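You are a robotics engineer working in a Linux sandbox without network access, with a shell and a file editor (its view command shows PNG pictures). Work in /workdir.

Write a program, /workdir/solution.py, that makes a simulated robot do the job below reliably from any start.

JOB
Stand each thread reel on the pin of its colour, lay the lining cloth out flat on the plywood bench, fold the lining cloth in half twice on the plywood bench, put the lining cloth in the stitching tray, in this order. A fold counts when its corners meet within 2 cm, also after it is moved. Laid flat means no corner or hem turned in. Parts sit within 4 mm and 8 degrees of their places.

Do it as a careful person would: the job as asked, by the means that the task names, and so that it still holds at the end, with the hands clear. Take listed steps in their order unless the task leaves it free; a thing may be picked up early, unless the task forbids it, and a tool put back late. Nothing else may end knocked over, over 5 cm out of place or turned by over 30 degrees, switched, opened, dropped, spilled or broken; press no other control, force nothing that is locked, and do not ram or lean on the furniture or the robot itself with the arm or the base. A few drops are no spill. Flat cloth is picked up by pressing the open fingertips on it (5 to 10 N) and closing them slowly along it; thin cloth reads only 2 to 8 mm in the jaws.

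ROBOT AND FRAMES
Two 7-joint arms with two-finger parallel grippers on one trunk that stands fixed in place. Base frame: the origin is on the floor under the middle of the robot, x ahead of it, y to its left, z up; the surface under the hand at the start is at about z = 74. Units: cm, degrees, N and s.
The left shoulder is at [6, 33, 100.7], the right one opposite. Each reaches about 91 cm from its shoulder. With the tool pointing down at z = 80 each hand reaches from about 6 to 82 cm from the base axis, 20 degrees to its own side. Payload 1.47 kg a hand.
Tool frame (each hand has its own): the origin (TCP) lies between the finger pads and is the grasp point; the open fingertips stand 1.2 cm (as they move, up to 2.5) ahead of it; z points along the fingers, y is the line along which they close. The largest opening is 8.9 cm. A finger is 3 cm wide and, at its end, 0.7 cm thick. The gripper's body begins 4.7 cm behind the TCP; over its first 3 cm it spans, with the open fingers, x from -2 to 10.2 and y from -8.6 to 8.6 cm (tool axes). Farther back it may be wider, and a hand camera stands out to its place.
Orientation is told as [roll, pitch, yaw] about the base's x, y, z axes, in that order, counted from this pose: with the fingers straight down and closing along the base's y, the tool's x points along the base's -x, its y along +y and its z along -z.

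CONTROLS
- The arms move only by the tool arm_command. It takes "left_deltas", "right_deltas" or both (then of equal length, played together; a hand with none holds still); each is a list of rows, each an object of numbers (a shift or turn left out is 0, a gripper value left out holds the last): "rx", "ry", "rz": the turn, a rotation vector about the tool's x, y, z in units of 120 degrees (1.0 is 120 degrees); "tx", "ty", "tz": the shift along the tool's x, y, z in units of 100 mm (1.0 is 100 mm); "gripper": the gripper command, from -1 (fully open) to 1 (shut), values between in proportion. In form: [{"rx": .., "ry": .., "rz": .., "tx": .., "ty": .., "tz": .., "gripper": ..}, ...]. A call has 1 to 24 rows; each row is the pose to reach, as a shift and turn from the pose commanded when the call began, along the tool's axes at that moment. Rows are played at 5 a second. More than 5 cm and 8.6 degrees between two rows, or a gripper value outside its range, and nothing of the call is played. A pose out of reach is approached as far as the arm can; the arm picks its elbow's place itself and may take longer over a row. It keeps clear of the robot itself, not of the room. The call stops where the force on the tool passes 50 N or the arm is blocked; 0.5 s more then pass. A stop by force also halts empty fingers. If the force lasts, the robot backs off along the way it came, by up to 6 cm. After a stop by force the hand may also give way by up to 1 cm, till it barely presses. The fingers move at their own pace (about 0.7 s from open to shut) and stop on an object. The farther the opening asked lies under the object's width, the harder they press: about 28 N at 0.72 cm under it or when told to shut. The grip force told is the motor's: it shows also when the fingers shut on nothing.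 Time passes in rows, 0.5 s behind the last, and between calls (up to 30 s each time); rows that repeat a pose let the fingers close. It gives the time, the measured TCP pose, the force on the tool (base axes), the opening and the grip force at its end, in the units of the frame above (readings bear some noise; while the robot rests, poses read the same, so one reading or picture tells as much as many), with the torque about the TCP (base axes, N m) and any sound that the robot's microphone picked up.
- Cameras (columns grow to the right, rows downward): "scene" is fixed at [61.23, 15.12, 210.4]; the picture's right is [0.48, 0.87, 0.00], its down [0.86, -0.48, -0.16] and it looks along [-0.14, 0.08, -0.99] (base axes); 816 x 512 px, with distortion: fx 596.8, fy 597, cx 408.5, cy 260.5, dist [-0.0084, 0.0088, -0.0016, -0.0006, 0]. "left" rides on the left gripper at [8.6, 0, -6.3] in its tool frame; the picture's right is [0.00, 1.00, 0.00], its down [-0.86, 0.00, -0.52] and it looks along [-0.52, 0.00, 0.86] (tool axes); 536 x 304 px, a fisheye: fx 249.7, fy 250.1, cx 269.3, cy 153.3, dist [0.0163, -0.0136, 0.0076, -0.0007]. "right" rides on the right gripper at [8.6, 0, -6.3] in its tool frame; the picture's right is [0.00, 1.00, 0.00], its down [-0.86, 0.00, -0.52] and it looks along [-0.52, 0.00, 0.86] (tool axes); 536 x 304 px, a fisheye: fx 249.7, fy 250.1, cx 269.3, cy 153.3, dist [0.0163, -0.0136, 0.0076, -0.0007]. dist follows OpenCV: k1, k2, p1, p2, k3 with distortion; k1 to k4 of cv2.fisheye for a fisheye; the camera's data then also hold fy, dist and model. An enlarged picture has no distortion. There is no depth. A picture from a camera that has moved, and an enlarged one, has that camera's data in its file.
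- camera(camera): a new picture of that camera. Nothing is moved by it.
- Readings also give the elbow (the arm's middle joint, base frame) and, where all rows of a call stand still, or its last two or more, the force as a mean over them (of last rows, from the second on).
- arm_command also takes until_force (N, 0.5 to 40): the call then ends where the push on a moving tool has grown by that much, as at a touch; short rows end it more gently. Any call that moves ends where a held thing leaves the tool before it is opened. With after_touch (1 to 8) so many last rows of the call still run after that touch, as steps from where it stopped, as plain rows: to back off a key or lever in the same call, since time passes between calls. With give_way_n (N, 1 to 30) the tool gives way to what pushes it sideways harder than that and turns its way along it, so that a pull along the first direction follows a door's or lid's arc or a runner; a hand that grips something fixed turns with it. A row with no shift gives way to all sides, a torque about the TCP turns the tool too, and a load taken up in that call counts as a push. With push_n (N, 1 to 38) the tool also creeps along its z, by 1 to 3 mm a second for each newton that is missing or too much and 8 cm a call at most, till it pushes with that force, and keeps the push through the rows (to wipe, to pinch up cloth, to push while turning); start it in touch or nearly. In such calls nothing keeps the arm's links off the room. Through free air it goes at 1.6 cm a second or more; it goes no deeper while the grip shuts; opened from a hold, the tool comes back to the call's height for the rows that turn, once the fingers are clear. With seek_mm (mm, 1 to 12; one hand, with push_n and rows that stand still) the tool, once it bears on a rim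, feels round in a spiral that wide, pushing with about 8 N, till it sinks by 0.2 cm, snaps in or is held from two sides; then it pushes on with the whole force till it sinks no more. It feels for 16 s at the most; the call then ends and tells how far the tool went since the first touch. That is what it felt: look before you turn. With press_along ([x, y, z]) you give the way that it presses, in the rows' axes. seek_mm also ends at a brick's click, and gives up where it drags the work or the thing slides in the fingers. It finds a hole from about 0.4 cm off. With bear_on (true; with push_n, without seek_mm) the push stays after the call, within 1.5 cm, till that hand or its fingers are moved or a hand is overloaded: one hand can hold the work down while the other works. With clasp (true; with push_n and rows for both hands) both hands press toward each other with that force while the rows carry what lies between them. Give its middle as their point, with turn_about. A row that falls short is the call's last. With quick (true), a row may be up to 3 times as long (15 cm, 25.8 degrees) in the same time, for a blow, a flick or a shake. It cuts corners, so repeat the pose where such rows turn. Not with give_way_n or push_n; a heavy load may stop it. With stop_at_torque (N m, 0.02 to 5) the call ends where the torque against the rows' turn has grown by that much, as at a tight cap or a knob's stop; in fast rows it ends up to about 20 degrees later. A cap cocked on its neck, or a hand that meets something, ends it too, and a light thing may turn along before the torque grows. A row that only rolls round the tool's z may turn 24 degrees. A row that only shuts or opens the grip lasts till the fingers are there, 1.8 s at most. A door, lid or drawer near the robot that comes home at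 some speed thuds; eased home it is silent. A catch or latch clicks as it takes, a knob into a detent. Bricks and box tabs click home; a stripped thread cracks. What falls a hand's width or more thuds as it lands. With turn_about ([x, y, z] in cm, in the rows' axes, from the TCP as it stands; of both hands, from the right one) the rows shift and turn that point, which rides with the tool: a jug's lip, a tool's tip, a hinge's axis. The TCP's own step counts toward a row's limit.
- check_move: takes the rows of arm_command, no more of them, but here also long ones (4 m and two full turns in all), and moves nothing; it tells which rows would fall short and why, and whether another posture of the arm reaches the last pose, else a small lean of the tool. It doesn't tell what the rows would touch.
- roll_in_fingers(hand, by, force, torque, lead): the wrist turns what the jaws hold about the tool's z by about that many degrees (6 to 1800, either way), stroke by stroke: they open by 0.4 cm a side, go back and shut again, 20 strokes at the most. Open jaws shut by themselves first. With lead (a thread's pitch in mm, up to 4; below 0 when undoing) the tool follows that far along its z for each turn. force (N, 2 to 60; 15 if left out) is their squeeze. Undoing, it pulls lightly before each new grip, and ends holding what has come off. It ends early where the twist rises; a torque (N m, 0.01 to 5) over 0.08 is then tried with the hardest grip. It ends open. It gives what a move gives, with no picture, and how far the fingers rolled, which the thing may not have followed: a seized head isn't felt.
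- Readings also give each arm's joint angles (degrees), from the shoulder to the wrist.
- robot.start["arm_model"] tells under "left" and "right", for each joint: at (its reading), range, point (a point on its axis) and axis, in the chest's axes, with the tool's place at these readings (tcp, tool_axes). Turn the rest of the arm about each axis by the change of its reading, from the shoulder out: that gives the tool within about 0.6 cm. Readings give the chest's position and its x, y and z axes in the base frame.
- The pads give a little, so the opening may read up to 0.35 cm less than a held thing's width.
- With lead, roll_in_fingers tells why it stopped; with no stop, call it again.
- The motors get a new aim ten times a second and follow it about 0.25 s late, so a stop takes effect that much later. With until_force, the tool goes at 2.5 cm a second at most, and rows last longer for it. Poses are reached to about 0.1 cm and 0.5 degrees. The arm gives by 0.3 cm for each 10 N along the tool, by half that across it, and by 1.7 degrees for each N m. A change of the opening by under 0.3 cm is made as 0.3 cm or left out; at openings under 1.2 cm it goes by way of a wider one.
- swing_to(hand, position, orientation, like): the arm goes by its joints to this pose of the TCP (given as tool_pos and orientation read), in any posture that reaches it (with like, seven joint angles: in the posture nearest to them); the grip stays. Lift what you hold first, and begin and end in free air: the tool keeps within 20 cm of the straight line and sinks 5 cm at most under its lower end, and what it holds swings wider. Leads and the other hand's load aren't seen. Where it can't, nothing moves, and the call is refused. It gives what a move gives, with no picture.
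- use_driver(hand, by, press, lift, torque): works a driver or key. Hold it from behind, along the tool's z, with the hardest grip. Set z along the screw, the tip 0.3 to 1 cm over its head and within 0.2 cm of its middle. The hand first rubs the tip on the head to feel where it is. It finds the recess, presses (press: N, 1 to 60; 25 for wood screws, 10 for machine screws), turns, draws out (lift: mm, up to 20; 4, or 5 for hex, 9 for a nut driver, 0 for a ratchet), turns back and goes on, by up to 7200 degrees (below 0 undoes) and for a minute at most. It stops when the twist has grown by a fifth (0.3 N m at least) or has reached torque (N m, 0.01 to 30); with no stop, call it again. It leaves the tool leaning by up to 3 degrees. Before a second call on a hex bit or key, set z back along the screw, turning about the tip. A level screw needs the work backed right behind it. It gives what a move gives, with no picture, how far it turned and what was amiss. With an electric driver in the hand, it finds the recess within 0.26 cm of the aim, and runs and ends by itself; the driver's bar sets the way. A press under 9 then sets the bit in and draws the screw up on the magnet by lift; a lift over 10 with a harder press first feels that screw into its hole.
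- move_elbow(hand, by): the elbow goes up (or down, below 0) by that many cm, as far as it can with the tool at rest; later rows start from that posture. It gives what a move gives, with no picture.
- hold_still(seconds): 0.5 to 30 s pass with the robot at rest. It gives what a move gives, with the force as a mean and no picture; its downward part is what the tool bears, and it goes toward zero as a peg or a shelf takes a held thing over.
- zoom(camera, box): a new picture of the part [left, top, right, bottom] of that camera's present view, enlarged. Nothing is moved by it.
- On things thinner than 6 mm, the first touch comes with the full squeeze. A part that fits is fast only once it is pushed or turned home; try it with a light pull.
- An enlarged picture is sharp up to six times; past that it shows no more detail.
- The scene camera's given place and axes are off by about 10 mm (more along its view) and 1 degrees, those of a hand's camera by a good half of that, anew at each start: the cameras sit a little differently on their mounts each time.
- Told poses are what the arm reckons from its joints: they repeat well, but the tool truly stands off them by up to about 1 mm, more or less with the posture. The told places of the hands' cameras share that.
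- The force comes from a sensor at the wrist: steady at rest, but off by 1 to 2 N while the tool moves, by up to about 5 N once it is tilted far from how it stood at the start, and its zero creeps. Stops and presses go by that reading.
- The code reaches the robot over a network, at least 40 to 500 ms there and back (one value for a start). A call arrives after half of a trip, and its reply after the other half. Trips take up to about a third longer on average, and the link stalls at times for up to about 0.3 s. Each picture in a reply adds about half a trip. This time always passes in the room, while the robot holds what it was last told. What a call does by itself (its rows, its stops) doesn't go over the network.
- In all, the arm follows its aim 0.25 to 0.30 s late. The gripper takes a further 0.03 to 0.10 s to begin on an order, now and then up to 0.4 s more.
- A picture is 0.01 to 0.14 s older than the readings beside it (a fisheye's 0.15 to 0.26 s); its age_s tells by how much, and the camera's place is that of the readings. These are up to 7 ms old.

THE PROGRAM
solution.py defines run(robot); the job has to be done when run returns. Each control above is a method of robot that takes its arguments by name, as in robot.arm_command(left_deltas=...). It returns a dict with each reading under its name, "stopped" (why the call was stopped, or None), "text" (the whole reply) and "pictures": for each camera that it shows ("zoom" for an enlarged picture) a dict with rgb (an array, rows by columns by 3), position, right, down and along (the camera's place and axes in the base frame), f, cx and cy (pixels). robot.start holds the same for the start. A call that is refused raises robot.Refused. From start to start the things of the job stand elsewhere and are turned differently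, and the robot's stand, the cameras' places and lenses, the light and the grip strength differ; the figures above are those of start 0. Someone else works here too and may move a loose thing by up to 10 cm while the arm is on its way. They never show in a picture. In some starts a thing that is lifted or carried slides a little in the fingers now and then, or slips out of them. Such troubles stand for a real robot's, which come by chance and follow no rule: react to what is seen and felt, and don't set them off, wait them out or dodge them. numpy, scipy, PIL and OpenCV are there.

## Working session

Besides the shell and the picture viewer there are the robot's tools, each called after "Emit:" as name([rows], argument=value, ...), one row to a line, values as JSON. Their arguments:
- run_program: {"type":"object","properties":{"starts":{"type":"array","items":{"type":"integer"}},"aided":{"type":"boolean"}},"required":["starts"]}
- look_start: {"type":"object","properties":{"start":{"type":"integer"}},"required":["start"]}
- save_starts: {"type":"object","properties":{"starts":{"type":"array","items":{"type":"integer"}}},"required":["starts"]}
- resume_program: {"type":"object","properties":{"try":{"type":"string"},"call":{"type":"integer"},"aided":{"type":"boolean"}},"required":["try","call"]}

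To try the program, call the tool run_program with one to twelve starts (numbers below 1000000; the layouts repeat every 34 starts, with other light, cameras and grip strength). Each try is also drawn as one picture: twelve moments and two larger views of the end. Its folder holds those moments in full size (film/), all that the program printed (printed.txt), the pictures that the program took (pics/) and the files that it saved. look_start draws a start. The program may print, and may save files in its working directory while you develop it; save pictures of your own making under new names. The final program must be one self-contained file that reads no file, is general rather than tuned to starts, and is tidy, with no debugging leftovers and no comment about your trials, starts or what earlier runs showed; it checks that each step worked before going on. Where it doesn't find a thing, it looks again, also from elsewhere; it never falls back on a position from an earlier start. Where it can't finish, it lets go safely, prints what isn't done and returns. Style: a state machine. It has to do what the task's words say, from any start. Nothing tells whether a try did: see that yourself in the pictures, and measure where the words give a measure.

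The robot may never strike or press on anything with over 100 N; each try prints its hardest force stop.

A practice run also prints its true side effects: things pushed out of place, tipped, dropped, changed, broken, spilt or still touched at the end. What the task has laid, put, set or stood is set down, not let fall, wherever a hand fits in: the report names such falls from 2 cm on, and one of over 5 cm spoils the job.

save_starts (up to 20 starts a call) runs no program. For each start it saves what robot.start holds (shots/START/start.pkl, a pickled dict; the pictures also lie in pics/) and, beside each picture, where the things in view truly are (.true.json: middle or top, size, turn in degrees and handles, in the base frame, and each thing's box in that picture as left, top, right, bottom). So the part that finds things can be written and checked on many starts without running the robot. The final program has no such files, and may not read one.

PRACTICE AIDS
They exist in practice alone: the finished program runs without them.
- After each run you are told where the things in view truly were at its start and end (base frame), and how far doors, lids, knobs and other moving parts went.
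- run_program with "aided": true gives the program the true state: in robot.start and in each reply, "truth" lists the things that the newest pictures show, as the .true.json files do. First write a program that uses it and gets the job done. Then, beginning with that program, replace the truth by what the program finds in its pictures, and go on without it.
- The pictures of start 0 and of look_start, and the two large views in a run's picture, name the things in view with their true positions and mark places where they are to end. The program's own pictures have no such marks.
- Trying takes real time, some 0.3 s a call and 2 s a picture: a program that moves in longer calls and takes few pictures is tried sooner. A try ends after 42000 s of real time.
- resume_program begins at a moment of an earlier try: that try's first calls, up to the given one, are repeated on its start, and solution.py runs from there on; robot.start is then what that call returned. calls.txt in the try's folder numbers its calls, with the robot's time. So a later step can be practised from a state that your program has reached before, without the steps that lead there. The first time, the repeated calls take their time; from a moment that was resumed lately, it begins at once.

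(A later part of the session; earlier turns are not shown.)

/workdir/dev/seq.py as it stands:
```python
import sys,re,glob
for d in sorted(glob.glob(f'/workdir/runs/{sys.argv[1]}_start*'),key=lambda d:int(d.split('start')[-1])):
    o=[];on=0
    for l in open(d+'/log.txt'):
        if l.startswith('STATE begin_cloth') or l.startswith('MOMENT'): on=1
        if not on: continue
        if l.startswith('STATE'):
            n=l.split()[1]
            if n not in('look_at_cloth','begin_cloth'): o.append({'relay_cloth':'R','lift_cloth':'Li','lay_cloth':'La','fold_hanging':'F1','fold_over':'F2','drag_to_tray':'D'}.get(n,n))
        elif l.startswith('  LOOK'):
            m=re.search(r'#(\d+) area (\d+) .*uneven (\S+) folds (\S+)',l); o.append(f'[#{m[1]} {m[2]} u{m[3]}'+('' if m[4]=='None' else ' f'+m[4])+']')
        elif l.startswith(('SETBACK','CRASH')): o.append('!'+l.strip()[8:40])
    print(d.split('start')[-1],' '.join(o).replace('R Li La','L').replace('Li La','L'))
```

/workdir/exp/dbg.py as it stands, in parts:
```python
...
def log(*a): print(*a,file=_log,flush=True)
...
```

```bash
cd /workdir; cat src/h_cloth.py
```

```text
# ---------------------------------------------------------------- states: the cloth

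PINCH_OPENING, RIDGE_OPENING = 5.5, 5.0
FINGER_THICKNESS, CORNER_INSET = 0.7, 2.0
OVER_DEPTH, DRAG_DEPTH = 4.4, 6.5  # how much of an edge is swept up to fold it over, and to drag the cloth
ARM_GIVE = 0.035  # cm for each newton
TOUCH = 15.0  # N, ends a move that meets something unforeseen
CLOTH_AREA = CLOTH_SIDES[0] * CLOTH_SIDES[1]
P = dict(depth=4.0, height=5.0, lean=-25.0, slack=0.8, drape=True, folddrag=(4.0, 5.0), flat=0.9, overreels=20.0)


@dataclass(frozen=True)
class Pinch:
    """Both fingers pressed on the cloth, to meet at a spot. They move evenly; or one stays on the
    spot, higher by a step, while the other sweeps toward it."""
    spot: np.ndarray
    sweep: np.ndarray
    opening: float
    force: float = 10.0
    step: float = None

    def pose(self, turn, opening, z):
        if self.step is None:
            return turn.touching(at(self.spot, z), opening)
        tip = math.degrees(math.asin(self.step / (max(opening, 2.0) + 2 * FINGER_THICKNESS)))
        return turn.leaning(tip * self.sweep).touching(at(self.spot - opening / 2 * self.sweep, z), opening)

    @staticmethod
    def at_side(corners, k, depth, step):
        """The pinch that sweeps up all layers of a folded cloth at the middle of a side."""
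        inward = across(unit(corners[k - 3] - corners[k]))
        return Pinch(side_middles(corners)[k] + depth * inward, inward, depth + 1.5, 20.0, step)


def side_middles(corners):
    return (corners + np.roll(corners, -1, 0)) / 2


def rectangle(low, high):
    return np.array([low, (high[0], low[1]), high, (low[0], high[1])], float)


def filling(low, high):
    """Points all over a rectangle."""
    return np.stack(np.meshgrid(*np.linspace(low, high, 15).T), -1).reshape(-1, 2)


def trail(hang, first, last):
    """Runs and heights by which a hanging cloth is begun to be laid down: it is dragged when its
    hem first touches, so that this trails, and again at last."""
    touch = hang + first + last
    return [(touch + 1.5, hang + 1.5), (touch - 1.5, hang - 1.5), (touch - 1.5 - first, hang - 3.5)]


def drape(hang, edge):
    """The same for a cloth that is let down beyond the bench's edge and drawn up over it."""
    return [(edge + 2.5, hang + 2.0), (edge + 2.5, hang - 5.5), (edge - 0.45 * hang, 0.58 * hang)]


def distinct(frames, costs, count):
    """The numbers of the cheapest frames that differ from each other."""
    best = []
    for k in np.argsort(costs)[:600]:
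        if len(best) < count and all(length(frames[k].centre - frames[b].centre) + abs(frames[k].yaw - frames[b].yaw) / 4 > 3.2 for b in best):
            best.append(k)
    return best


def legs(routes, first, last=None):
    """The key poses of routes, as legs for all their hands."""
    return [{route.hand: route.keys[k] for route in routes} for k in range(len(routes[0].keys))[first:last]]


def cheapest(plans):
    return min(filter(None, plans), key=total_price, default=[])


class ClothStates:
    """The states that lay the cloth out, fold it and put it in the tray."""

    def begin_cloth(self):
        self.place.heap = []
        self.fallback = self.recover_cloth
        return self.look_at_cloth

    def look_at_cloth(self):
        """Tells from the cloth's outline how far the job has come, and so what is next."""
        last, self.cloth = self.cloth, self.place.cloth_outline()
        seen = self.folds_seen()
        if seen is None or seen > self.folds:
            self.folds = self.cloth_steps = 0
            gain = self.cloth.area - (last.area if last else 0.0)
            self.tries["stuck"] = 0 if gain > 0.04 * self.cloth.area else self.tries["stuck"] + 1
            return self.lift_cloth
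        self.folds, self.cloth_steps = seen, seen + 1 + (seen == 2 and self.place.in_tray(self.cloth.rim))
        return (self.fold_hanging, self.fold_over, self.drag_to_tray, None)[self.cloth_steps - 1]

    def folds_seen(self):
        """How often the cloth is neatly folded, 0 if it lies flat; None if it is neither."""
        sides = self.cloth.sides
        for halved in itertools.product((0, 1), (0, 1)):
            folds = sum(halved)
            wanted = np.tile(np.divide(CLOTH_SIDES, np.exp2(halved)), 2)
            off = min(np.abs(np.roll(sides, k) - wanted).max() for k in (0, 1))
            if max(off, self.cloth.unevenness) < (P["flat"], 2.5, 3.5)[folds]:
                return folds
        return None

    # Taking hold of it and letting go.

    def cloth_routes(self, options, **how):
        if not all(options.values()):
            return []
        if len(options) == 1:
            how["other"] = self.place.parking(OTHER[next(iter(options))]).postures
        return self.body.routes_together(options, PINCH_OPENING, self.place.blocks(), **how)

    def pinch_options(self, hand, pinches, outboard, onward, most_tilt=42):
        """The ways to take one of some pinches and go on, best with the camera outboard; onward
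        yields costs and further poses for a pinch and a turn of the tool."""
        grips = []
        tilts = [tilt for tilt in (0, 7, -7, 16, -16, 28, -28, 42, -42) if abs(tilt) <= most_tilt]
        for (rank, pinch), side, tilt in itertools.product(enumerate(pinches), (90, -90), tilts):
            heading = bearing(pinch.sweep) + side
            turn = self.body.arm[hand].unwound(Pose.tilted(at(pinch.spot, BENCH_Z), heading, tilt))
            grip = pinch.pose(turn, pinch.opening, BENCH_Z)
            grips.append((abs(tilt) + 40 * rank + 10 * (way(heading) @ outboard < 0), [grip.at_height(TRAVEL_Z), grip], (pinch, turn)))
        clear = [route.keys for route in self.body.routes(hand, grips, PINCH_OPENING, self.place.blocks()) if route.room > 0]
        grips = sorted((grip for grip in grips if any(grip[1] is keys for keys in clear)), key=lambda grip: grip[0])
        return [(cost + more, keys + poses, note) for cost, keys, note in grips[:9] for more, poses in onward(*note)]

    def press(self, grips, openings):
        """Puts the fingers down on the cloth. grips: for each hand a pinch and the turn of the
        tool. Returns the poses aimed at, and the height to which each hand has to go for its force."""
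        body = self.body

        def poses(z):
            return {hand: pinch.pose(turn, openings[hand], z) for hand, (pinch, turn) in grips.items()}

        if any(body.pose(hand).tips[2] > BENCH_Z + 3.0 for hand in grips):
            body.move({**poses(BENCH_Z + 1.8), "open": openings}, until_force=TOUCH)
        free = {hand: body.force(hand)[2] for hand in grips}
        body.move(poses(BENCH_Z), speed=4.0)
        return poses(BENCH_Z), {
            hand: BENCH_Z + ARM_GIVE * np.clip(body.force(hand)[2] - free[hand] - pinch.force, -20.0, 10.0 * (pinch.step is None))
            for hand, (pinch, _) in grips.items()}

    def pinch(self, grips):
        """Presses the open fingers on the cloth, shuts them along the bench and eases off."""
        aims, heights = self.press(grips, {hand: pinch.opening for hand, (pinch, _) in grips.items()})
        count = round(4 + 1.4 * max(pinch.opening for pinch, _ in grips.values()))
        tracks = {}
        for hand, (pinch, turn) in grips.items():
            openings = [pinch.opening, *np.linspace(pinch.opening, 0.0, count), 0.0, 0.0]
            tracks[hand] = [(pinch.pose(turn, opening, heights[hand] if opening > 0.3 else BENCH_Z + 0.2), opening)
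                            for opening in openings]
        self.holding = {**self.holding, **grips}
        self.body.check(self.body.play(tracks, aims))
        self.note_holds()

    def note_holds(self):
        self.holding = {hand: grip for hand, grip in self.holding.items() if self.body.opening(hand) > 0.05}

    def take(self, routes):
        """Goes to the beginning of routes and pinches the cloth there. Returns whether all hands hold it."""
        for hand in set(HANDS) - {route.hand for route in routes}:
            self.place.park(hand)
        for route in sorted(routes, key=lambda route: -route.keys[0].pos[0]):
            self.place.go(route)
        self.body.move({**{route.hand: route.keys[1].raised(7.0) for route in routes},
                        "open": {route.hand: route.note[0].opening for route in routes}})
        self.pinch({route.hand: route.note for route in routes})
        return len(self.holding) == len(routes)

    def spread(self, grips):
        """Presses the shut fingers down and opens them along the bench, which draws flat what they held."""
        aims, heights = self.press(grips, dict.fromkeys(grips, 0.0))
        tracks = {}
        for hand, (pinch, turn) in grips.items():
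            z = heights[hand]
            steps = [(opening, z) for opening in (0.0, *np.linspace(1.3, pinch.opening, 9))]
            steps += [(pinch.opening, height) for height in (z, z + 1.0, *np.linspace(z + 4.0, TRAVEL_Z - 2.0, 4))]
            tracks[hand] = [(pinch.pose(turn, opening, height), opening) for opening, height in steps]
        self.holding = {}
        self.body.check(self.body.play(tracks, aims))

    def release(self, down, opened, opening):
        """Opens the fingers slowly on their way from one pose to another, and takes them up."""
        self.holding = {}
        self.body.check(self.body.play({hand: [(down[hand].blend(pose, t), opening * t) for t in (*np.linspace(0.3, 1.0, 5), 1.0, 1.0)]
                                        for hand, pose in opened.items()}))
        self.body.move({**{hand: pose.raised(5.0) for hand, pose in opened.items()}, "speed": 6.0},
                       {hand: pose.at_height(TRAVEL_Z) for hand, pose in opened.items()})

    def trailing(self, hand, goal, back, turn, runs, lean, opening):
        """The poses to lower a hanging cloth by runs and heights to a goal, so that it trails out behind, and to leave it."""
        *high, low, down = [at(goal + run * back, BENCH_Z + height) for run, height in runs]
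        poses = [self.body.arm[hand].reaching(point, turn.heading, turn.lean) for point in high]
        turn = turn.leaning(lean * back)
        opened = turn.touching(down - at((opening / 2 - 0.75) * back, 0.0), opening)
        return poses + [turn.touching(low), turn.touching(down), opened, opened.at_height(TRAVEL_Z)]

    def trail_down(self, routes, speed):
        """Follows routes that end by trailing, till the fingers are down."""
        *hung, touch, drag, low, down, _, _ = legs(routes, 2)
        self.body.move(*hung, {"wait": 1.0}, speed=1.4 * speed)
        self.body.move(touch, drag, low, speed=speed)
        self.body.move(down, until_force=TOUCH)

    # Laying it out.

    def places_to_lay(self, width):
        """Frames for the cloth's near edge on the bare bench, the best first."""
        place = self.place
        shape = filling((0.0, -width / 2), (CLOTH_SIDES[int(width < np.mean(CLOTH_SIDES))], width / 2))
        frames = [Frame(place.corner + [ahead, aside], turn) for ahead in (3.0, 5.5, 8.0, 11.0, 14.0)
                  for aside in np.arange(45.0, 95.0) for turn in range(-20, 21, 4)]
        points = np.array([frame.place(shape) for frame in frames])
        free = place.bare(points).min(1)
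        costs = (5 * np.maximum(3.0 - free, 0) - 0.3 * np.minimum(free, 7.0) + 0.3 * np.abs(points[..., 0].min(1) - 29.0)
                 + np.array([abs(frame.yaw) / 5 + abs(frame.centre[1]) / 10 for frame in frames]))
        return [frames[k] for k in distinct(frames, costs, 12)]

    def lift_routes(self, tips, hang):
        """Routes on which hands sweep up tips of the cloth and hold it up between them over a place."""
        points = {hand: tip.point for hand, tip in tips.items()}
        middle = self.cloth.rim.mean(0)
        chords = {hand: points.get(OTHER[hand], middle) - points[hand] for hand in tips}
        width = np.clip(length(chords["left"]) - 5.0, 17.0, 30.0) if len(tips) == 2 else 0.0
        options = {}
        for hand, tip in tips.items():
            toward = 1 if (tip.ways[0] - tip.ways[1]) @ chords[hand] > 0 else -1
            along = tip.ways[toward < 0]
            swing = wrap(-90 * SIDE[hand] - bearing(chords[hand])) + wrap(bearing(chords[hand]) - bearing(along))
            end = hang + [0.0, SIDE[hand] * width / 2]
            turned = width / 2 * unit(unit(-chords[hand]) + [0.0, SIDE[hand]])
            midway = (np.mean(list(points.values()), 0) + hang) / 2 + turned

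            def onward(pinch, turn, arm=self.body.arm[hand], swing=swing * (width > 0), midway=midway, end=end):
                for lean in (0.0, 25.0):
                    yield lean / 5, [turn.touching(at(pinch.spot, BENCH_Z + 9.0)),
                                     arm.reaching(at(midway, 102.0), turn.heading + swing / 2, lean * way(arm.outward(midway))),
                                     arm.reaching(at(end, 122.0), turn.heading + swing, lean * way(arm.outward(end)))]

            inward = toward * across(along)
            pinches = [Pinch(tip.point + (CORNER_INSET + skew / 40) * along + P["depth"] * inward, way(skew) @ [inward, along], P["depth"] + 1.5, step=0.0)
                       for skew in (0.0, 40.0)]
            options[hand] = self.pinch_options(hand, pinches, -np.add(*tip.ways), onward)
        return self.cloth_routes(options)

    def lift_choices(self):
        """Yields lists of ways to take the cloth, the best first: by two tips, or else by one."""
        cloth = self.cloth
        pairs = [pair for pair in itertools.combinations(cloth.tips, 2) if length(pair[0].point - pair[1].point) > 17]
        pairs.sort(key=lambda pair: -cloth.worth(*pair))
        stuck = self.tries["stuck"] % 4 if cloth.area < 0.8 * CLOTH_AREA else 0
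        for pair in pairs[stuck // 2:8] if stuck < 3 else []:
            yield [dict(zip(HANDS, pair)), dict(zip(HANDS, pair[::-1]))]
        for tip in sorted(cloth.tips, key=lambda tip: -tip.quality):
            yield [{hand: tip} for hand in HANDS]

    def lift_cloth(self):
        """Takes the cloth by what look like the ends of an edge, holds it up and stretches it."""
        body = self.body
        hang = self.places_to_lay(CLOTH_SIDES[0])[0].place([24.0, 0.0])
        routes = next(filter(None, (cheapest(self.lift_routes(tips, hang) for tips in ways) for ways in self.lift_choices())), None)
        if not routes:
            raise Setback("no hand can take the lining cloth")
        if not self.take(routes):
            missed = {route.hand: route.note for route in routes if route.hand not in self.holding}
            body.move({hand: body.pose(hand).raised(4.0) for hand in missed})
            self.pinch({hand: (replace(pinch, spot=pinch.spot + 2.0 * unit(self.cloth.rim.mean(0) - pinch.spot)), turn)
                        for hand, (pinch, turn) in missed.items()})
        if len(self.holding) < len(routes):
            raise Setback("the lining cloth is not in the fingers")
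        body.move(*legs(routes, 2))
        for route in routes:
            body.raise_elbow(route.hand)
        if len(routes) == 2:
            spare = (np.hypot(*CLOTH_SIDES) - 6.0 - length(routes[0].keys[-1].tips - routes[1].keys[-1].tips)) / 2
            body.attempt({route.hand: route.keys[-1].shifted([0.0, SIDE[route.hand] * spare]) for route in routes}, until_force=2.5)
        return self.lay_cloth

    def lay_routes(self, frame, width, away, drags):
        """Routes to trail the hanging cloth out in a frame, away from the robot or toward it."""
        hem = width + 2 * CORNER_INSET
        span = CLOTH_SIDES[int(hem < np.mean(CLOTH_SIDES))]
        back = frame.axes[0] * (-1 if away else 1)
        options = {}
        for hand in self.holding:
            arm, here = self.body.arm[hand], self.body.pose(hand)
            goal = frame.place([span - 3.0 if away else 3.0, SIDE[hand] * width / 2])
            options[hand] = []
            runs = trail(span - 2.3 + 4.0 * (hem < 32.0), *drags) + [(-1.0, max(P["height"], 4.0) + 1.0), (0.0, P["height"])]
            for lean, aside, share in itertools.product((0, 14, -14, 28, 42, 56), (0, 20, -20), (1.0, 0.0)):
                turn = Pose(here.pos, here.heading + frame.yaw, tuple(lean * way(arm.outward(goal)) + aside * frame.axes[1]))
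                options[hand].append((abs(lean) + abs(aside) - 40 * share, [here, here, *self.trailing(hand, goal, back, turn, runs, share * P["lean"], 6.0)]))
        return self.cloth_routes(options, onward=True)

    def lay_cloth(self):
        """Lowers the hanging cloth while drawing it along, so that the side that was up stays up, and
        lets the held hem go just over the bench, where it can spring open."""
        body = self.body
        self.note_holds()
        if not self.holding:
            return self.recover_cloth
        for hand in set(HANDS) - set(self.holding):
            self.place.park(hand)
        held = length(body.pose("left").tips - body.pose("right").tips) - P["slack"] if len(self.holding) == 2 else 0.0
        frames = self.places_to_lay(np.clip(held + 2 * CORNER_INSET, *CLOTH_SIDES))
        widths = sorted({min(held, side + 1.0 - 2 * CORNER_INSET) for side in CLOTH_SIDES}, reverse=True)
        behind = sum(way(bearing(pinch.sweep) + body.pose(hand).heading - turn.heading)[0] for hand, (pinch, turn) in self.holding.items())
        ways = [(frame, width, away, drags) for width in widths for away in (behind < 0, behind >= 0) for frame in frames[:8]
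                for drags in ((6.0, 3.0), (4.0, 0.0))]
        ways += [(frame, widths[-1], False, (0.0, -6.0)) for frame in frames]
        routes = next(filter(None, (self.lay_routes(*how) for how in ways)), None)
        if not routes:
            raise Setback("there is no way to lay the lining cloth down")
        self.trail_down(routes, 16.0)
        self.holding = {}
        body.move({"open": {route.hand: 6.0 for route in routes}, "wait": 0.6})
        body.move(*legs(routes, -2))
        return self.look_at_cloth

    # Folding it.

    def places_for_strip(self, half, lie):
        """Yields costs, frames and trailing ways for the once folded cloth, whose fold has some bearing now.
        A frame's x runs along it toward the tray. Cheap is what is handy and leads straight into the tray."""
        place = self.place
        shape = np.vstack([filling(-half, half), [(half[0] + 3.0, -2.0), (half[0] + 3.0, 2.0)]])
        frames = [Frame(place.corner + [ahead, aside], yaw) for ahead in np.arange(14.0, 45.0, 2.5)
                  for aside in np.arange(45.0, 100.0, 1.5) for yaw in range(-130, -49, 8)]
        free = place.bare(np.array([frame.place(shape) for frame in frames])).min(1)
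        frames, costs = list(itertools.compress(frames, free > 0.3)), 10 * np.maximum(2.5 - free[free > 0.3], 0)
        costs += [self.entries(frame.place([-DRAG_DEPTH, 0.0]), frame.axes[0])[0][0] / 2 + abs(wrap(2 * (frame.yaw - lie))) / 6
                  for frame in frames]
        shoulders = [self.body.arm[hand].shoulder[:2] for hand in HANDS]
        costs += [2 * max(length(frame.place([-DRAG_DEPTH, 0.0]) - shoulders[1]) - 64.0, 0.0) for frame in frames]
        for side in (1, -1):
            wrists = np.array([frame.place([(end * (half[0] - CORNER_INSET), -side * (half[1] + 6.5)) for end in (-1, 1)]) for frame in frames])
            reach = length(wrists.reshape(-1, 2, 2) - shoulders)
            landing = np.array([frame.place(filling((-half[0], side * half[1]), (half[0], side * (half[1] + 9.0)))) for frame in frames])
            total = (costs + (8 * np.maximum(31.5 - reach, 0) + 3 * np.maximum(reach - 67.0, 0)).sum(1)
                     + 10 * np.maximum(1.0 - place.bare(landing.reshape(-1, 225, 2)).min(1), 0))
            yield from ((total[k], frames[k], side * frames[k].axes[1]) for k in distinct(frames, total, 10))

    def hang_routes(self, pinches, frame, back, half, draped):
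        """Routes for both hands to take two pinches, hang the cloth up by them and lay it down in a frame."""
        middle, plans = np.mean([pinch.spot for pinch in pinches], 0), []
        swing = wrap(2 * (frame.yaw - bearing(pinches[1].spot - pinches[0].spot))) / 2
        hang, goal = 2 * half[1] - RIDGE_OPENING / 2 + 0.5, frame.centre - (half[1] - RIDGE_OPENING / 2) * back
        for hands in (HANDS, HANDS[::-1]):
            options = {}
            for hand, pinch in zip(hands, pinches):
                end = Frame(goal, swing).place(pinch.spot - middle)
                runs = drape(hang, (self.place.corner[0] - end[0]) / back[0]) if draped else trail(hang, *P["folddrag"])
                runs += [(P["folddrag"][1] + 3.0, 3.4), (0.0, 0.5)]

                def onward(pinch, turn, hand=hand, end=end, runs=runs):
                    up = self.body.arm[hand].reaching(at(pinch.spot, BENCH_Z + hang + 2.0), turn.heading, turn.lean)
                    yield 0.0, [up] + self.trailing(hand, end, back, turn.turned(swing, turn.pos), runs, 20.0, 3.5)

                options[hand] = self.pinch_options(hand, [pinch], pinch.spot - middle, onward)
            plans.append(self.cloth_routes(options))
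        return cheapest(plans)

    def first_fold_routes(self):
        """Routes to hang the flat cloth up by its middle and lay it down, if possible where the next steps can follow."""
        corners, sides = self.cloth.corners, self.cloth.sides
        choices = []
        for k in (0, 1):
            crease = side_middles(corners)[k::2]
            half, lie = np.array([length(crease[1] - crease[0]) / 2, sides[k::2].mean() / 4]), bearing(crease[1] - crease[0])
            pinches = [Pinch(end + CORNER_INSET * unit(crease.mean(0) - end), across(way(lie)), RIDGE_OPENING) for end in crease]
            choices += [(cost + 60 * abs(way(lie)[0]) + 25 * (not draped), pinches, frame, back, half, draped)
                        for cost, frame, back in self.places_for_strip(half, lie) for draped in {False, P["drape"] and back[0] < -0.94}]
        choices.sort(key=lambda choice: choice[0])
        for foresight, (_, pinches, frame, back, half, draped) in itertools.product((True, False), choices):
            if not foresight or self.over_routes(frame.place(rectangle(-half, half)), 1, True):
                routes = self.hang_routes(pinches, frame, back, half, draped)
                if routes:
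                    return routes
        return []

    def fold_hanging(self):
        """The first fold: hung up by the ends of its middle line, the cloth falls into halves."""
        routes = self.first_fold_routes()
        self.tries["pinches"] += 1
        if not routes or self.tries["pinches"] > 3:
            self.tries["pinches"] = 0
            return self.lift_cloth
        if not self.take(routes):
            self.spread({route.hand: route.note for route in routes})
            return self.look_at_cloth
        self.folds, self.tries["pinches"] = 1, 0
        self.trail_down(routes, 10.0)
        self.release(*legs(routes, -3, -1), 3.5)
        return self.look_at_cloth

    def over_routes(self, corners, k, foresight):
        """Routes for a hand to take the middle of a strip's end and lay it on the other end; with
        foresight only if the cloth can then be dragged into the tray."""
        pinch, far = Pinch.at_side(corners, k, OVER_DEPTH, 0.17), across(unit(corners[k - 2] - corners[k - 1]))
        goal = side_middles(corners)[k - 2] - (OVER_DEPTH - 0.7) * far
        ahead = unit(goal - pinch.spot)

        def onward(_, turn):
            end = turn.turned(wrap(bearing(far) - bearing(pinch.sweep)), turn.pos)
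            opened = end.touching(at(goal, BENCH_Z + 0.7), 3.0)
            yield 0.0, [turn.touching(at(pinch.spot + 0.5 * ahead, BENCH_Z + 2.5)), turn.touching(at(pinch.spot + 8.0 * ahead, BENCH_Z + 10.0)),
                        end.touching(at(goal - 12.0 * ahead, BENCH_Z + 10.0)), end.touching(at(goal - 2.3 * ahead, BENCH_Z + 3.5)),
                        end.touching(at(goal, BENCH_Z + 0.7)), opened, opened.at_height(TRAVEL_Z)]

        folded = np.array([side_middles(corners)[k - 1], side_middles(corners)[k - 3], corners[k - 2], corners[k - 1]])
        if foresight and not self.drag_routes(folded, 0):
            return []
        return cheapest(self.cloth_routes({hand: self.pinch_options(hand, [pinch], way(0.0), onward, 16)}) for hand in HANDS)

    def fold_over(self):
        """The second fold: the end nearer to the tray is laid on the other, so that the fold faces the tray."""
        corners, sides = self.cloth.corners, self.cloth.sides
        short = int(np.argmin(sides[:2] + sides[2:]))
        ends = sorted((short, short + 2), key=lambda k: length(side_middles(corners)[k] - self.place.tray.centre))
        routes = next(filter(None, (self.over_routes(corners, k, foresight) for foresight in (True, False) for k in ends)), None)
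        if not routes:
            return self.lift_cloth
        if not self.take(routes):
            raise Setback("the lining cloth is not in the fingers")
        self.folds, self.crease = 2, -routes[0].note[0].sweep
        up, *over, down, opened, _ = legs(routes, 2)
        self.body.move({**up, "speed": 6.0}, *over, speed=12.0)
        self.body.move(down, until_force=TOUCH)
        self.release(down, opened, 3.0)
        return self.look_at_cloth

    # Putting it away.

    def entries(self, spot, forward):
        """For the tray's sides: how much a drag from a spot has to turn to come in there, the way out
        over that side, the point outside it to come by, and the side's number; the least turn first."""
        tray, found = self.place.tray, []
        for quarter in range(4):
            back = way(tray.yaw + 90 * quarter)
            gate = tray.place(TRAY_BAY) + (BAY_TO_OUTSIDE[quarter] + 5.5) * back
            chord = bearing(gate - spot)
            turn = abs(wrap(chord - bearing(forward))) + abs(wrap(bearing(-back) - chord))
            found.append((turn + P["overreels"] * (quarter == 1), back, gate, quarter))
        return sorted(found, key=lambda entry: entry[0])

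    def drag_routes(self, corners, k):
        """Routes for a hand to take the folded cloth at the middle of a side and drag it over the tray's rim."""
        pinch, bay = Pinch.at_side(corners, k, DRAG_DEPTH, 0.25), self.place.tray.place(TRAY_BAY)
        span = length(side_middles(corners)[k - 2] - side_middles(corners)[k])
        for turning_needed, back, gate, quarter in self.entries(pinch.spot, -pinch.sweep):
            half, over = TRAY_BAY_HALF[quarter % 2], (SEATED_TOP_Z if quarter == 1 else TRAY_RIM_Z) + 6.5
            goal = bay - (half - DRAG_DEPTH - min(3.0, 2 * half - span - 2.5)) * back
            third = length(gate - pinch.spot) / 3
            curve = BPoly(np.array([pinch.spot, pinch.spot - third * pinch.sweep, gate + third * back, gate])[:, None], [0.0, 1.0])
            path = [(curve(t), BENCH_Z + z, unit(curve(t, 1))) for t, z in zip(np.linspace(0.2, 1.0, 5), (4.0, 4.0, 4.0, 7.0, 10.0))]
            path += [(gate - 7.0 * back, over, -back), (bay + (half - 3.5) * back, over, -back), (goal + 3.0 * back, TRAY_FLOOR_Z + 5.0, -back),
                     (goal - 0.5 * back, TRAY_FLOOR_Z + 4.5, -back), (goal, TRAY_FLOOR_Z + 0.7, -back)]

            def onward(_, turn, path=path, goal=goal, back=back):
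                poses = [turn.leaning(-15.0 * pinch.sweep).touching(at(pinch.spot - 0.5 * pinch.sweep, BENCH_Z + 2.5))]
                for point, z, forward in path:
                    leaning = turn.turned(wrap(bearing(forward) - bearing(-pinch.sweep)), turn.pos).leaning(30.0 * forward)
                    poses.append(leaning.touching(at(point, z)))
                opened = poses[-1].touching(at(goal - 2.2 * back, TRAY_FLOOR_Z + 0.7), 5.0)
                yield 0.0, poses + [opened, opened.at_height(TRAVEL_Z)]

            routes = turning_needed < 130 and cheapest(
                self.cloth_routes({hand: self.pinch_options(hand, [pinch], way(0.0), onward, 16)}) for hand in HANDS)
            if routes:
                return routes
        return []

    def drag_to_tray(self):
        """Drags the folded cloth by its last fold, so that it hangs no more than the rim demands."""
        corners = self.cloth.corners
        routes = self.drag_routes(corners, int(np.argmax(side_middles(corners) @ self.crease)))
        if not routes:
            return self.lift_cloth
        if not self.take(routes):
            raise Setback("the lining cloth is not in the fingers")
        up, *along, down, opened, _ = legs(routes, 2)
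        self.body.move({**up, "speed": 6.0}, *along, speed=9.0)
        self.body.move(down, until_force=TOUCH)
        self.release(down, opened, 5.0)
        return self.look_at_cloth

    def recover_cloth(self):
        """After a setback: a hanging cloth is laid down, a low one let go; then hands up and another look."""
        body = self.body
        self.note_holds()
        self.tries["hanging"] += 1
        if any(body.pose(hand).pos[2] > TRAVEL_Z for hand in self.holding) and self.tries["hanging"] % 3:
            return self.lay_cloth
        if self.holding:
            body.attempt({hand: body.pose(hand).at_height(BENCH_Z + 4.0) for hand in self.holding}, until_force=8)
        body.move({"open": dict.fromkeys(HANDS, PINCH_OPENING), "wait": 0.6})
        self.holding = {}
        for hand in HANDS:
            body.withdraw(hand, TRAVEL_Z, self.place.blocks())
        return self.look_at_cloth
```

```bash
cd /workdir; cat > dev/lays.py <<'E'
import sys,re,glob,numpy as np
rows=[]
for run in sys.argv[1].split(','):
  for d in sorted(glob.glob(f'/workdir/runs/{run}_start*'),key=lambda d:int(d.split('start')[-1])):
    last=None;ev=[];kind=None;C=None;Pn=None;sw=None
    for l in open(d+'/log.txt'):
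        if l.startswith('PARAM'): Pn=eval(l[6:].replace('np.float64','float'))
        if l.startswith('STATE lift'): kind='L'; ev=[]; sp=[]; P=Pn; sw=None; di=None
        if l.startswith('STATE fold') or l.startswith('STATE drag'): kind=None
        if l.startswith('  PINCH') and kind:
            ev.append(l.split('-> w')[1].strip()); m=re.search(r'spot \[(.*?)\] in (\S+)',l); sp.append((np.array(m[1].split(),float),float(m[2])))
        if l.startswith('  TRAIL') and kind: di=l.split()[4]
        if l.startswith('  SWEEPS'): sw=[int(x) for x in l.split()[1:]]
        if l.startswith('SETBACK'): ev.append('!'+l[8:20])
        if l.startswith('  LOOK'):
            m=re.search(r'#(\d+) area (\d+) .*uneven (\S+) folds (\S+) stuck \d+ (.*)',l); cur=(int(m[2]),float(m[3]))
            if kind=='L' and len(sp)==2 and C is not None:
                ks=[np.linalg.norm(C[:,:2]-p,axis=1).argmin() for p,_ in sp]; ds=[round(float(np.linalg.norm(C[k,:2]-p)),1) for k,(p,_) in zip(ks,sp)]
                L=np.linalg.norm(C[ks[0]]-C[ks[1]])
                if all(3.0<x<6.2 for x in ds) and L>33 and last[0]>1400:
                    rows.append((d.split('/')[-1].replace('_start','_')+'#'+m[1],last,cur,round(L,1),P,di,sw,ev))
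            last=cur; kind=None; C=np.array(eval(m[5])[1])
keys=sys.argv[2].split(',') if len(sys.argv)>2 else ['height','lean','depth','slack']
rows.sort(key=lambda r:[r[4][k] for k in keys])
for r in rows: print(r[0].ljust(10),r[1],'->',r[2],'OK ' if r[2][0]>=1580 and r[2][1]<=.9 else '   ',r[3],[r[4][k] for k in keys],r[5],r[6],*r[7])
E
python dev/lays.py 033 | cut -c1-150; python dev/seq.py 033 | cut -c1-900
```

```text
37 [#42 464 u9.0] L [#61 976 u12.8] L [#85 1403 u2.8] L [#105 1373 u0.8] L [#123 1620 u0.6 f0] L [#147 1460 u0.7] L [#167 1599 u3.8] L [#185 1484 u0.8] L [#206 1613 u2.1] L [#224 1483 u1.3] L [#244 1507 u2.7] L [#262 1472 u1.6] L [#283 1459 u1.5] L [#303 1300 u1.2] L [#322 1371 u2.0] L [#340 1290 u1.2] L [#360 1532 u1.7] L [#378 1467 u1.5] Li
41 [#70 426 u8.2] L [#88 1351 u8.8] L [#108 1450 u2.4] L [#126 1474 u2.3] L [#146 1584 u0.7] L [#164 1458 u0.8] L [#184 1602 u0.5 f0] L [#203 1469 u1.1] L [#223 1570 u1.5] L [#241 1507 u2.2] L [#261 1484 u1.3] L [#279 1482 u2.2] L [#299 1462 u0.6] L [#318 1483 u0.8] L [#338 1488 u0.6] Li !stopped in row 3 (left hand): th recover_cloth [#353 1412 u2.4] L [#373 1413 u0.5] L [#391 1447 u1.4] L [#411 1354 u0.2] L
42 [#45 376 u7.6] L [#64 1247 u3.3] L [#83 1271 u0.7] L [#101 1566 u1.3] L [#119 1450 u1.3] L [#139 1359 u11.2] L [#157 1447 u1.5] L [#177 1550 u1.7] L [#195 1417 u0.3] L [#215 1564 u1.4] L [#233 1378 u0.6] L [#253 1452 u1.7] L [#271 1466 u0.6] L [#291 1489 u11.1] L [#309 1472 u0.6] L [#329 1480 u1.6] L [#347 1478 u0.5] L [#367 1495 u2.4] L [#385 1469 u0.5] L [#405 1463 u2.3] Li
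44 [#47 427 u9.0] L [#65 1421 u1.7] L [#85 1534 u0.8] L [#103 1461 u0.7] L [#123 1518 u0.6] L [#141 1484 u0.3] L [#161 1534 u0.6] L [#179 1595 u0.9 f0] F1 [#195 818 u0.4 f1] F2 [#207 397 u0.3 f2] D [#221 398 u0.5 f3]
47 [#47 432 u9.0] L [#65 1507 u2.4] L [#89 1461 u1.0] L [#109 1326 u0.9] L [#127 1609 u0.5 f0] L [#145 1492 u2.1] L [#165 1592 u0.6] L [#183 1423 u0.3] L [#203 1365 u2.0] L [#221 1527 u0.8] L [#241 1510 u2.8] L [#261 1374 u2.1] L [#279 1476 u0.9] L [#299 1479 u0.9] L [#317 1489 u0.7] L [#337 1424 u4.9] L [#355 1426 u0.5] L [#375 1501 u9.9] L [#393 1425 u0.4] L [#413 1513 u2.2] Li
50 [#124 393 u5.9] L [#142 1423 u2.0] L [#162 1604 u0.8 f0] L [#180 1556 u0.4] L [#198 1468 u1.9] L [#218 1529 u0.7] L [#236 1575 u0.7] L [#260 1406 u6.1] L [#278 1502 u1.1] L [#298 1435 u0.3] L [#316 1523 u1.0] L [#336 1479 u0.7] Li !stopped in row 4 (left hand): th recover_cloth [#351 1389 u1.6] L [#371 1619 u0.9 f0] F1 !stopped in row 13 (left hand): t recover_cloth [#385 1467 u1.4] L [#407 1546 u2.6] L [#425 1377 u1.0] L [#444 1452 u2.7] L [#463 1514 u1.6] L [#483 1608 u0.8 f0] F1
54 [#44 428 u8.8] L [#62 1452 u4.4] L [#82 1470 u1.0] L [#100 1618 u0.9 f0] L [#120 1540 u1.4] L [#138 1482 u0.7] L [#158 1526 u1.1] L [#176 616 u6.8] L [#195 1090 u15.7] L [#214 1370 u3.0] L [#232 1495 u0.6] L [#252 1460 u1.4] L [#270 1516 u2.1] L [#289 1469 u0.6] L [#307 1421 u0.6] L [#327 1503 u0.3] L [#345 1546 u1.9] L [#365 1501 u0.5] L [#383 1535 u2.2] L [#403 1612 u1.3 f0] F1 [#419 817 u0.5 f1] F2
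57 [#45 354 u6.6] L [#63 548 u13.8] L [#82 1365 u1.8] L [#100 1392 u4.9] L [#121 1596 u0.4 f0] L [#139 1417 u0.4] L [#160 1579 u1.6] L [#178 1363 u1.5] Li !stopped in row 10 (right hand):  recover_cloth La [#197 553 u13.1] L [#216 1184 u6.2] L [#236 1248 u1.7] L !stopped in row 9 (left hand): th recover_cloth La [#256 437 u6.1] L [#278 519 u14.3] L [#298 482 u10.0] L [#316 975 u10.0] L [#335 1403 u2.1] L [#355 1336 u1.4] L
60 [#54 431 u8.7] L [#75 1438 u2.5] L [#95 1551 u1.3] L [#116 1489 u0.3] L [#136 1504 u0.9] L [#155 1512 u1.0] L [#175 1543 u2.3] L [#194 1510 u1.7] L [#214 1539 u2.9] Li !stopped in row 12 (left hand): t recover_cloth [#228 1496 u2.4] L [#248 1481 u1.5] L [#266 1479 u1.1] L [#286 1503 u5.6] L [#305 1422 u0.3] L [#325 1522 u2.4] L [#344 1515 u2.8] L [#364 1472 u2.3] L [#383 1473 u1.1] L
65 [#58 429 u6.6] L [#76 1329 u2.7] L [#99 1520 u2.5] L [#118 1470 u3.1] L [#136 1484 u0.4] L [#154 1393 u3.5] L [#172 1412 u0.6] L [#190 1476 u1.1] L [#208 1346 u1.2] L [#226 1469 u1.0] L [#246 1499 u0.8] L [#264 1443 u1.3] L [#287 1445 u1.1] L [#305 1588 u0.7 f0] F1 [#321 819 u1.8 f1] F2 [#333 394 u0.7 f2] D [#347 362 u1.5 f3]
66 [#22 441 u11.2] L [#42 1183 u5.7] L [#62 1333 u1.0] L [#83 1301 u1.6] L !there is no way to lay the linin recover_cloth La !there is no way to lay the linin recover_cloth La !there is no way to lay the linin recover_cloth [#102 299 u2.3] L [#122 648 u1.9] L [#143 1375 u3.5] L [#163 1406 u4.8] L [#183 1329 u1.3] L [#203 1342 u2.8] L [#223 1519 u0.9] L [#243 1275 u2.3] L [#263 1437 u0.6] L [#283 1375 u2.0] L [#303 1346 u1.6] L [#323 1443 u2.7] L
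68 [#42 408 u10.1] L [#62 1418 u2.6] L !there is no way to lay the linin recover_cloth La !there is no way to lay the linin recover_cloth La !there is no way to lay the linin recover_cloth [#81 366 u1.9] L [#101 379 u1.4] L [#116 605 u11.9] L [#136 666 u6.0] Li !no clear way for the right arm recover_cloth [#143 666 u6.1] L [#164 448 u8.9] L !there is no way to lay the linin recover_cloth La !there is no way to lay the linin recover_cloth [#182 397 u4.6] L [#197 713 u7.6] L [#218 1359 u3.0] L [#238 1494 u3.3] L [#259 1551 u2.7] L [#280 1514 u3.8] L [#300 1363 u4.7] LiTraceback (most recent call last):
  File "/workdir/dev/lays.py", line 22, in <module>
    last=cur; kind=None; C=np.array(eval(m[5])[1])
                                    ~~~~~~~~~~^^^
TypeError: 'NoneType' object is not subscriptable
```

```bash
cd /workdir; grep -h "LOOK" runs/033_start37/log.txt | head -3 | cut -c1-400; cat exp/dbg.py
```

```text
  LOOK #42 area 464 sides [26.6  20.8  25.43 21.78] uneven 9.0 folds None stuck 0 (0.3, [[48.8, 16.4, 74.1], [55.4, 6.2, 74.1], [41.4, 0.8, 74.4], [31.6, 22.2, 74.1]])
  LOOK #61 area 976 sides [30.36 38.37 40.41 34.06] uneven 12.8 folds None stuck 0 (0.61, [[69.6, 25.2, 74.2], [61.9, 6.4, 75.4], [35.2, -6.0, 74.1], [29.7, 27.8, 74.5]])
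  LOOK #85 area 1403 sides [40.58 33.73 42.09 33.46] uneven 2.8 folds None stuck 0 (0.87, [[34.3, 31.5, 74.8], [64.3, 35.9, 74.3], [69.6, -6.8, 74.1], [33.3, -6.8, 74.1]])


import time as _time, json as _json, traceback as _tb
np.set_printoptions(precision=2,suppress=True,linewidth=200)
_t0=_time.time()
_log=open('log.txt','w')
_n=[0]
LIMIT=[3300,900]
class _Watchdog(BaseException): pass
_states=[0]; _cloth=[0]
def log(*a): print(*a,file=_log,flush=True)
def truth(b,name): return [t for t in b.readings.get('truth',[]) if t['name']==name]
def cloth_truth(b):
    c=truth(b,'lining cloth')
    return c[0] if c else None
_jl=open('joints.jsonl','w')
_call=Body.call
def _logged(self,control,**a):
    if _time.time()-_t0>LIMIT[0] or _n[0]>LIMIT[1]:
        log('WATCHDOG'); raise _Watchdog()
    _n[0]+=1; before={h:self.joints(h) for h in HANDS}
    try: r=_call(self,control,**a)
    except self.robot.Refused as e:
        log(f'  #{_n[0]} REFUSED',e); raise
    _jl.write(_json.dumps({'n':_n[0],'control':control,'args':a,**{k:v for k,v in r.items() if k not in('pictures',)}})+'\n'); _jl.flush()
    if control in('camera','zoom'):
        log(f"  #{_n[0]} {control} {a['camera']}")
        for p in r['pictures'].values(): p['n']=_n[0]
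        return r
    s=f"  #{_n[0]} [{r.get('time_s',0):.1f}s real {_time.time()-_t0:.0f} cpu {_time.process_time():.0f}] {control[:5]} { {k:v for k,v in a.items() if isinstance(v,(int,float))} or ''}"
    for h in HANDS:
        if h+'_deltas' in a or a.get('hand')==h:
            p=self.pose(h); s+=f" {h[0].upper()} {p.pos} h{p.heading:.0f} l{np.round(p.lean)} w{self.opening(h)} F{self.force(h)} T{np.round(np.array(r[h+'_wrist_torque'])@p.axes,2)}"
            if 'like' in a: s+=f" dq {np.abs(self.joints(h)-before[h]).max():.0f} off {np.abs(self.joints(h)-a['like']).max():.1f}"
    log(s)
    ex=[l for l in r['text'].split('\n') if not l.startswith(('left_','right_','chest','time_s','left joints','right joints','taken','stops so far','hardest'))]
    if ex: log('       ',' '.join(ex)[:260])
    c=cloth_truth(self)
    if c and _cloth[0] and control=='arm_command': log('      C',' '.join(','.join(map(str,p)) for p in c['own_corners']),c['lies_open'],c['top_z'])
    return r
Body.call=_logged
_enter=Job.enter
def _entered(self,state):
    _states[0]+=1
    if _states[0]>600 or _time.time()-_t0>LIMIT[0]:
        log('WATCHDOG'); raise _Watchdog()
    log('STATE',state.__name__,*([self.colour,self.hand,self.tilt,self.spot] if 'reel' in state.__name__ else []))
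    try: nxt=_enter(self,state)
    except (Setback,self.body.robot.Refused) as e:
        log('SETBACK',e); raise
    except Exception:
        log('CRASH',_tb.format_exc()); raise
    if state.__name__=='begin_cloth': _cloth[0]=1
    if state.__name__=='look_at_cloth':
        o=self.cloth; c=cloth_truth(self.body)
        log(f'  LOOK #{_n[0]} area {o.area:.0f} sides {o.sides} uneven {o.unevenness:.1f} folds {self.cloth_steps-1 if self.cloth_steps else None} stuck {self.tries["stuck"]}',c and (c['lies_open'],c['own_corners']))
    if state.__name__ in('survey','begin_cloth'):
        p=self.place
        for c in p.cameras.values(): log('CAM',c.name,c.error)
        log('PLACE',p.corner,p.tray,p.board,p.standing)
        _json.dump({'cams':{c.name:[c.error.tolist(),c.wood.tolist()] for c in p.cameras.values()},'corner':p.corner.tolist(),'tray':[*p.tray.centre,p.tray.yaw],'board':p.board and [*p.board.centre,p.board.yaw]},open('calib.json','w'))
    if state.__name__=='find_reel': log('  LYING',self.lying,self.place.standing.get(self.colour))
    if self.body.readings.get('truth') and 'reel' in state.__name__ and state.__name__ not in('choose_reel','plan_reel'):
        log('  TRUTH',[(*t['centre'],t['tilt']) for t in truth(self.body,'thread reel')])
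    return nxt
Job.enter=_entered
_pinch=Job.pinch
def _pinched(self,grips):
    _pinch(self,grips)
    for h,(p,t) in grips.items(): log(f'  PINCH {h} spot {p.spot} in {bearing(p.sweep):.0f} ridge {p.step is None} open {p.opening} F {p.force} h{t.heading:.0f} lean {np.round(t.lean)} -> w {self.body.opening(h)}')
Job.pinch=_pinched
_trail=Job.trail_down
def _trailed(self,routes,speed):
    r=routes[0]; d=r.keys[-3].tips-r.keys[-7].tips
    log(f'  TRAIL hands {len(routes)} dir {bearing(d):.0f} run {length(d[:2]):.0f}',*[f'{r.hand} {r.keys[-3].tips} h{r.keys[-3].heading:.0f} l{np.round(r.keys[-3].lean)}' for r in routes])
    _trail(self,routes,speed)
Job.trail_down=_trailed
_run=run
def run(robot):
    try: _run(robot)
    except _Watchdog: print('WATCHDOG')
```

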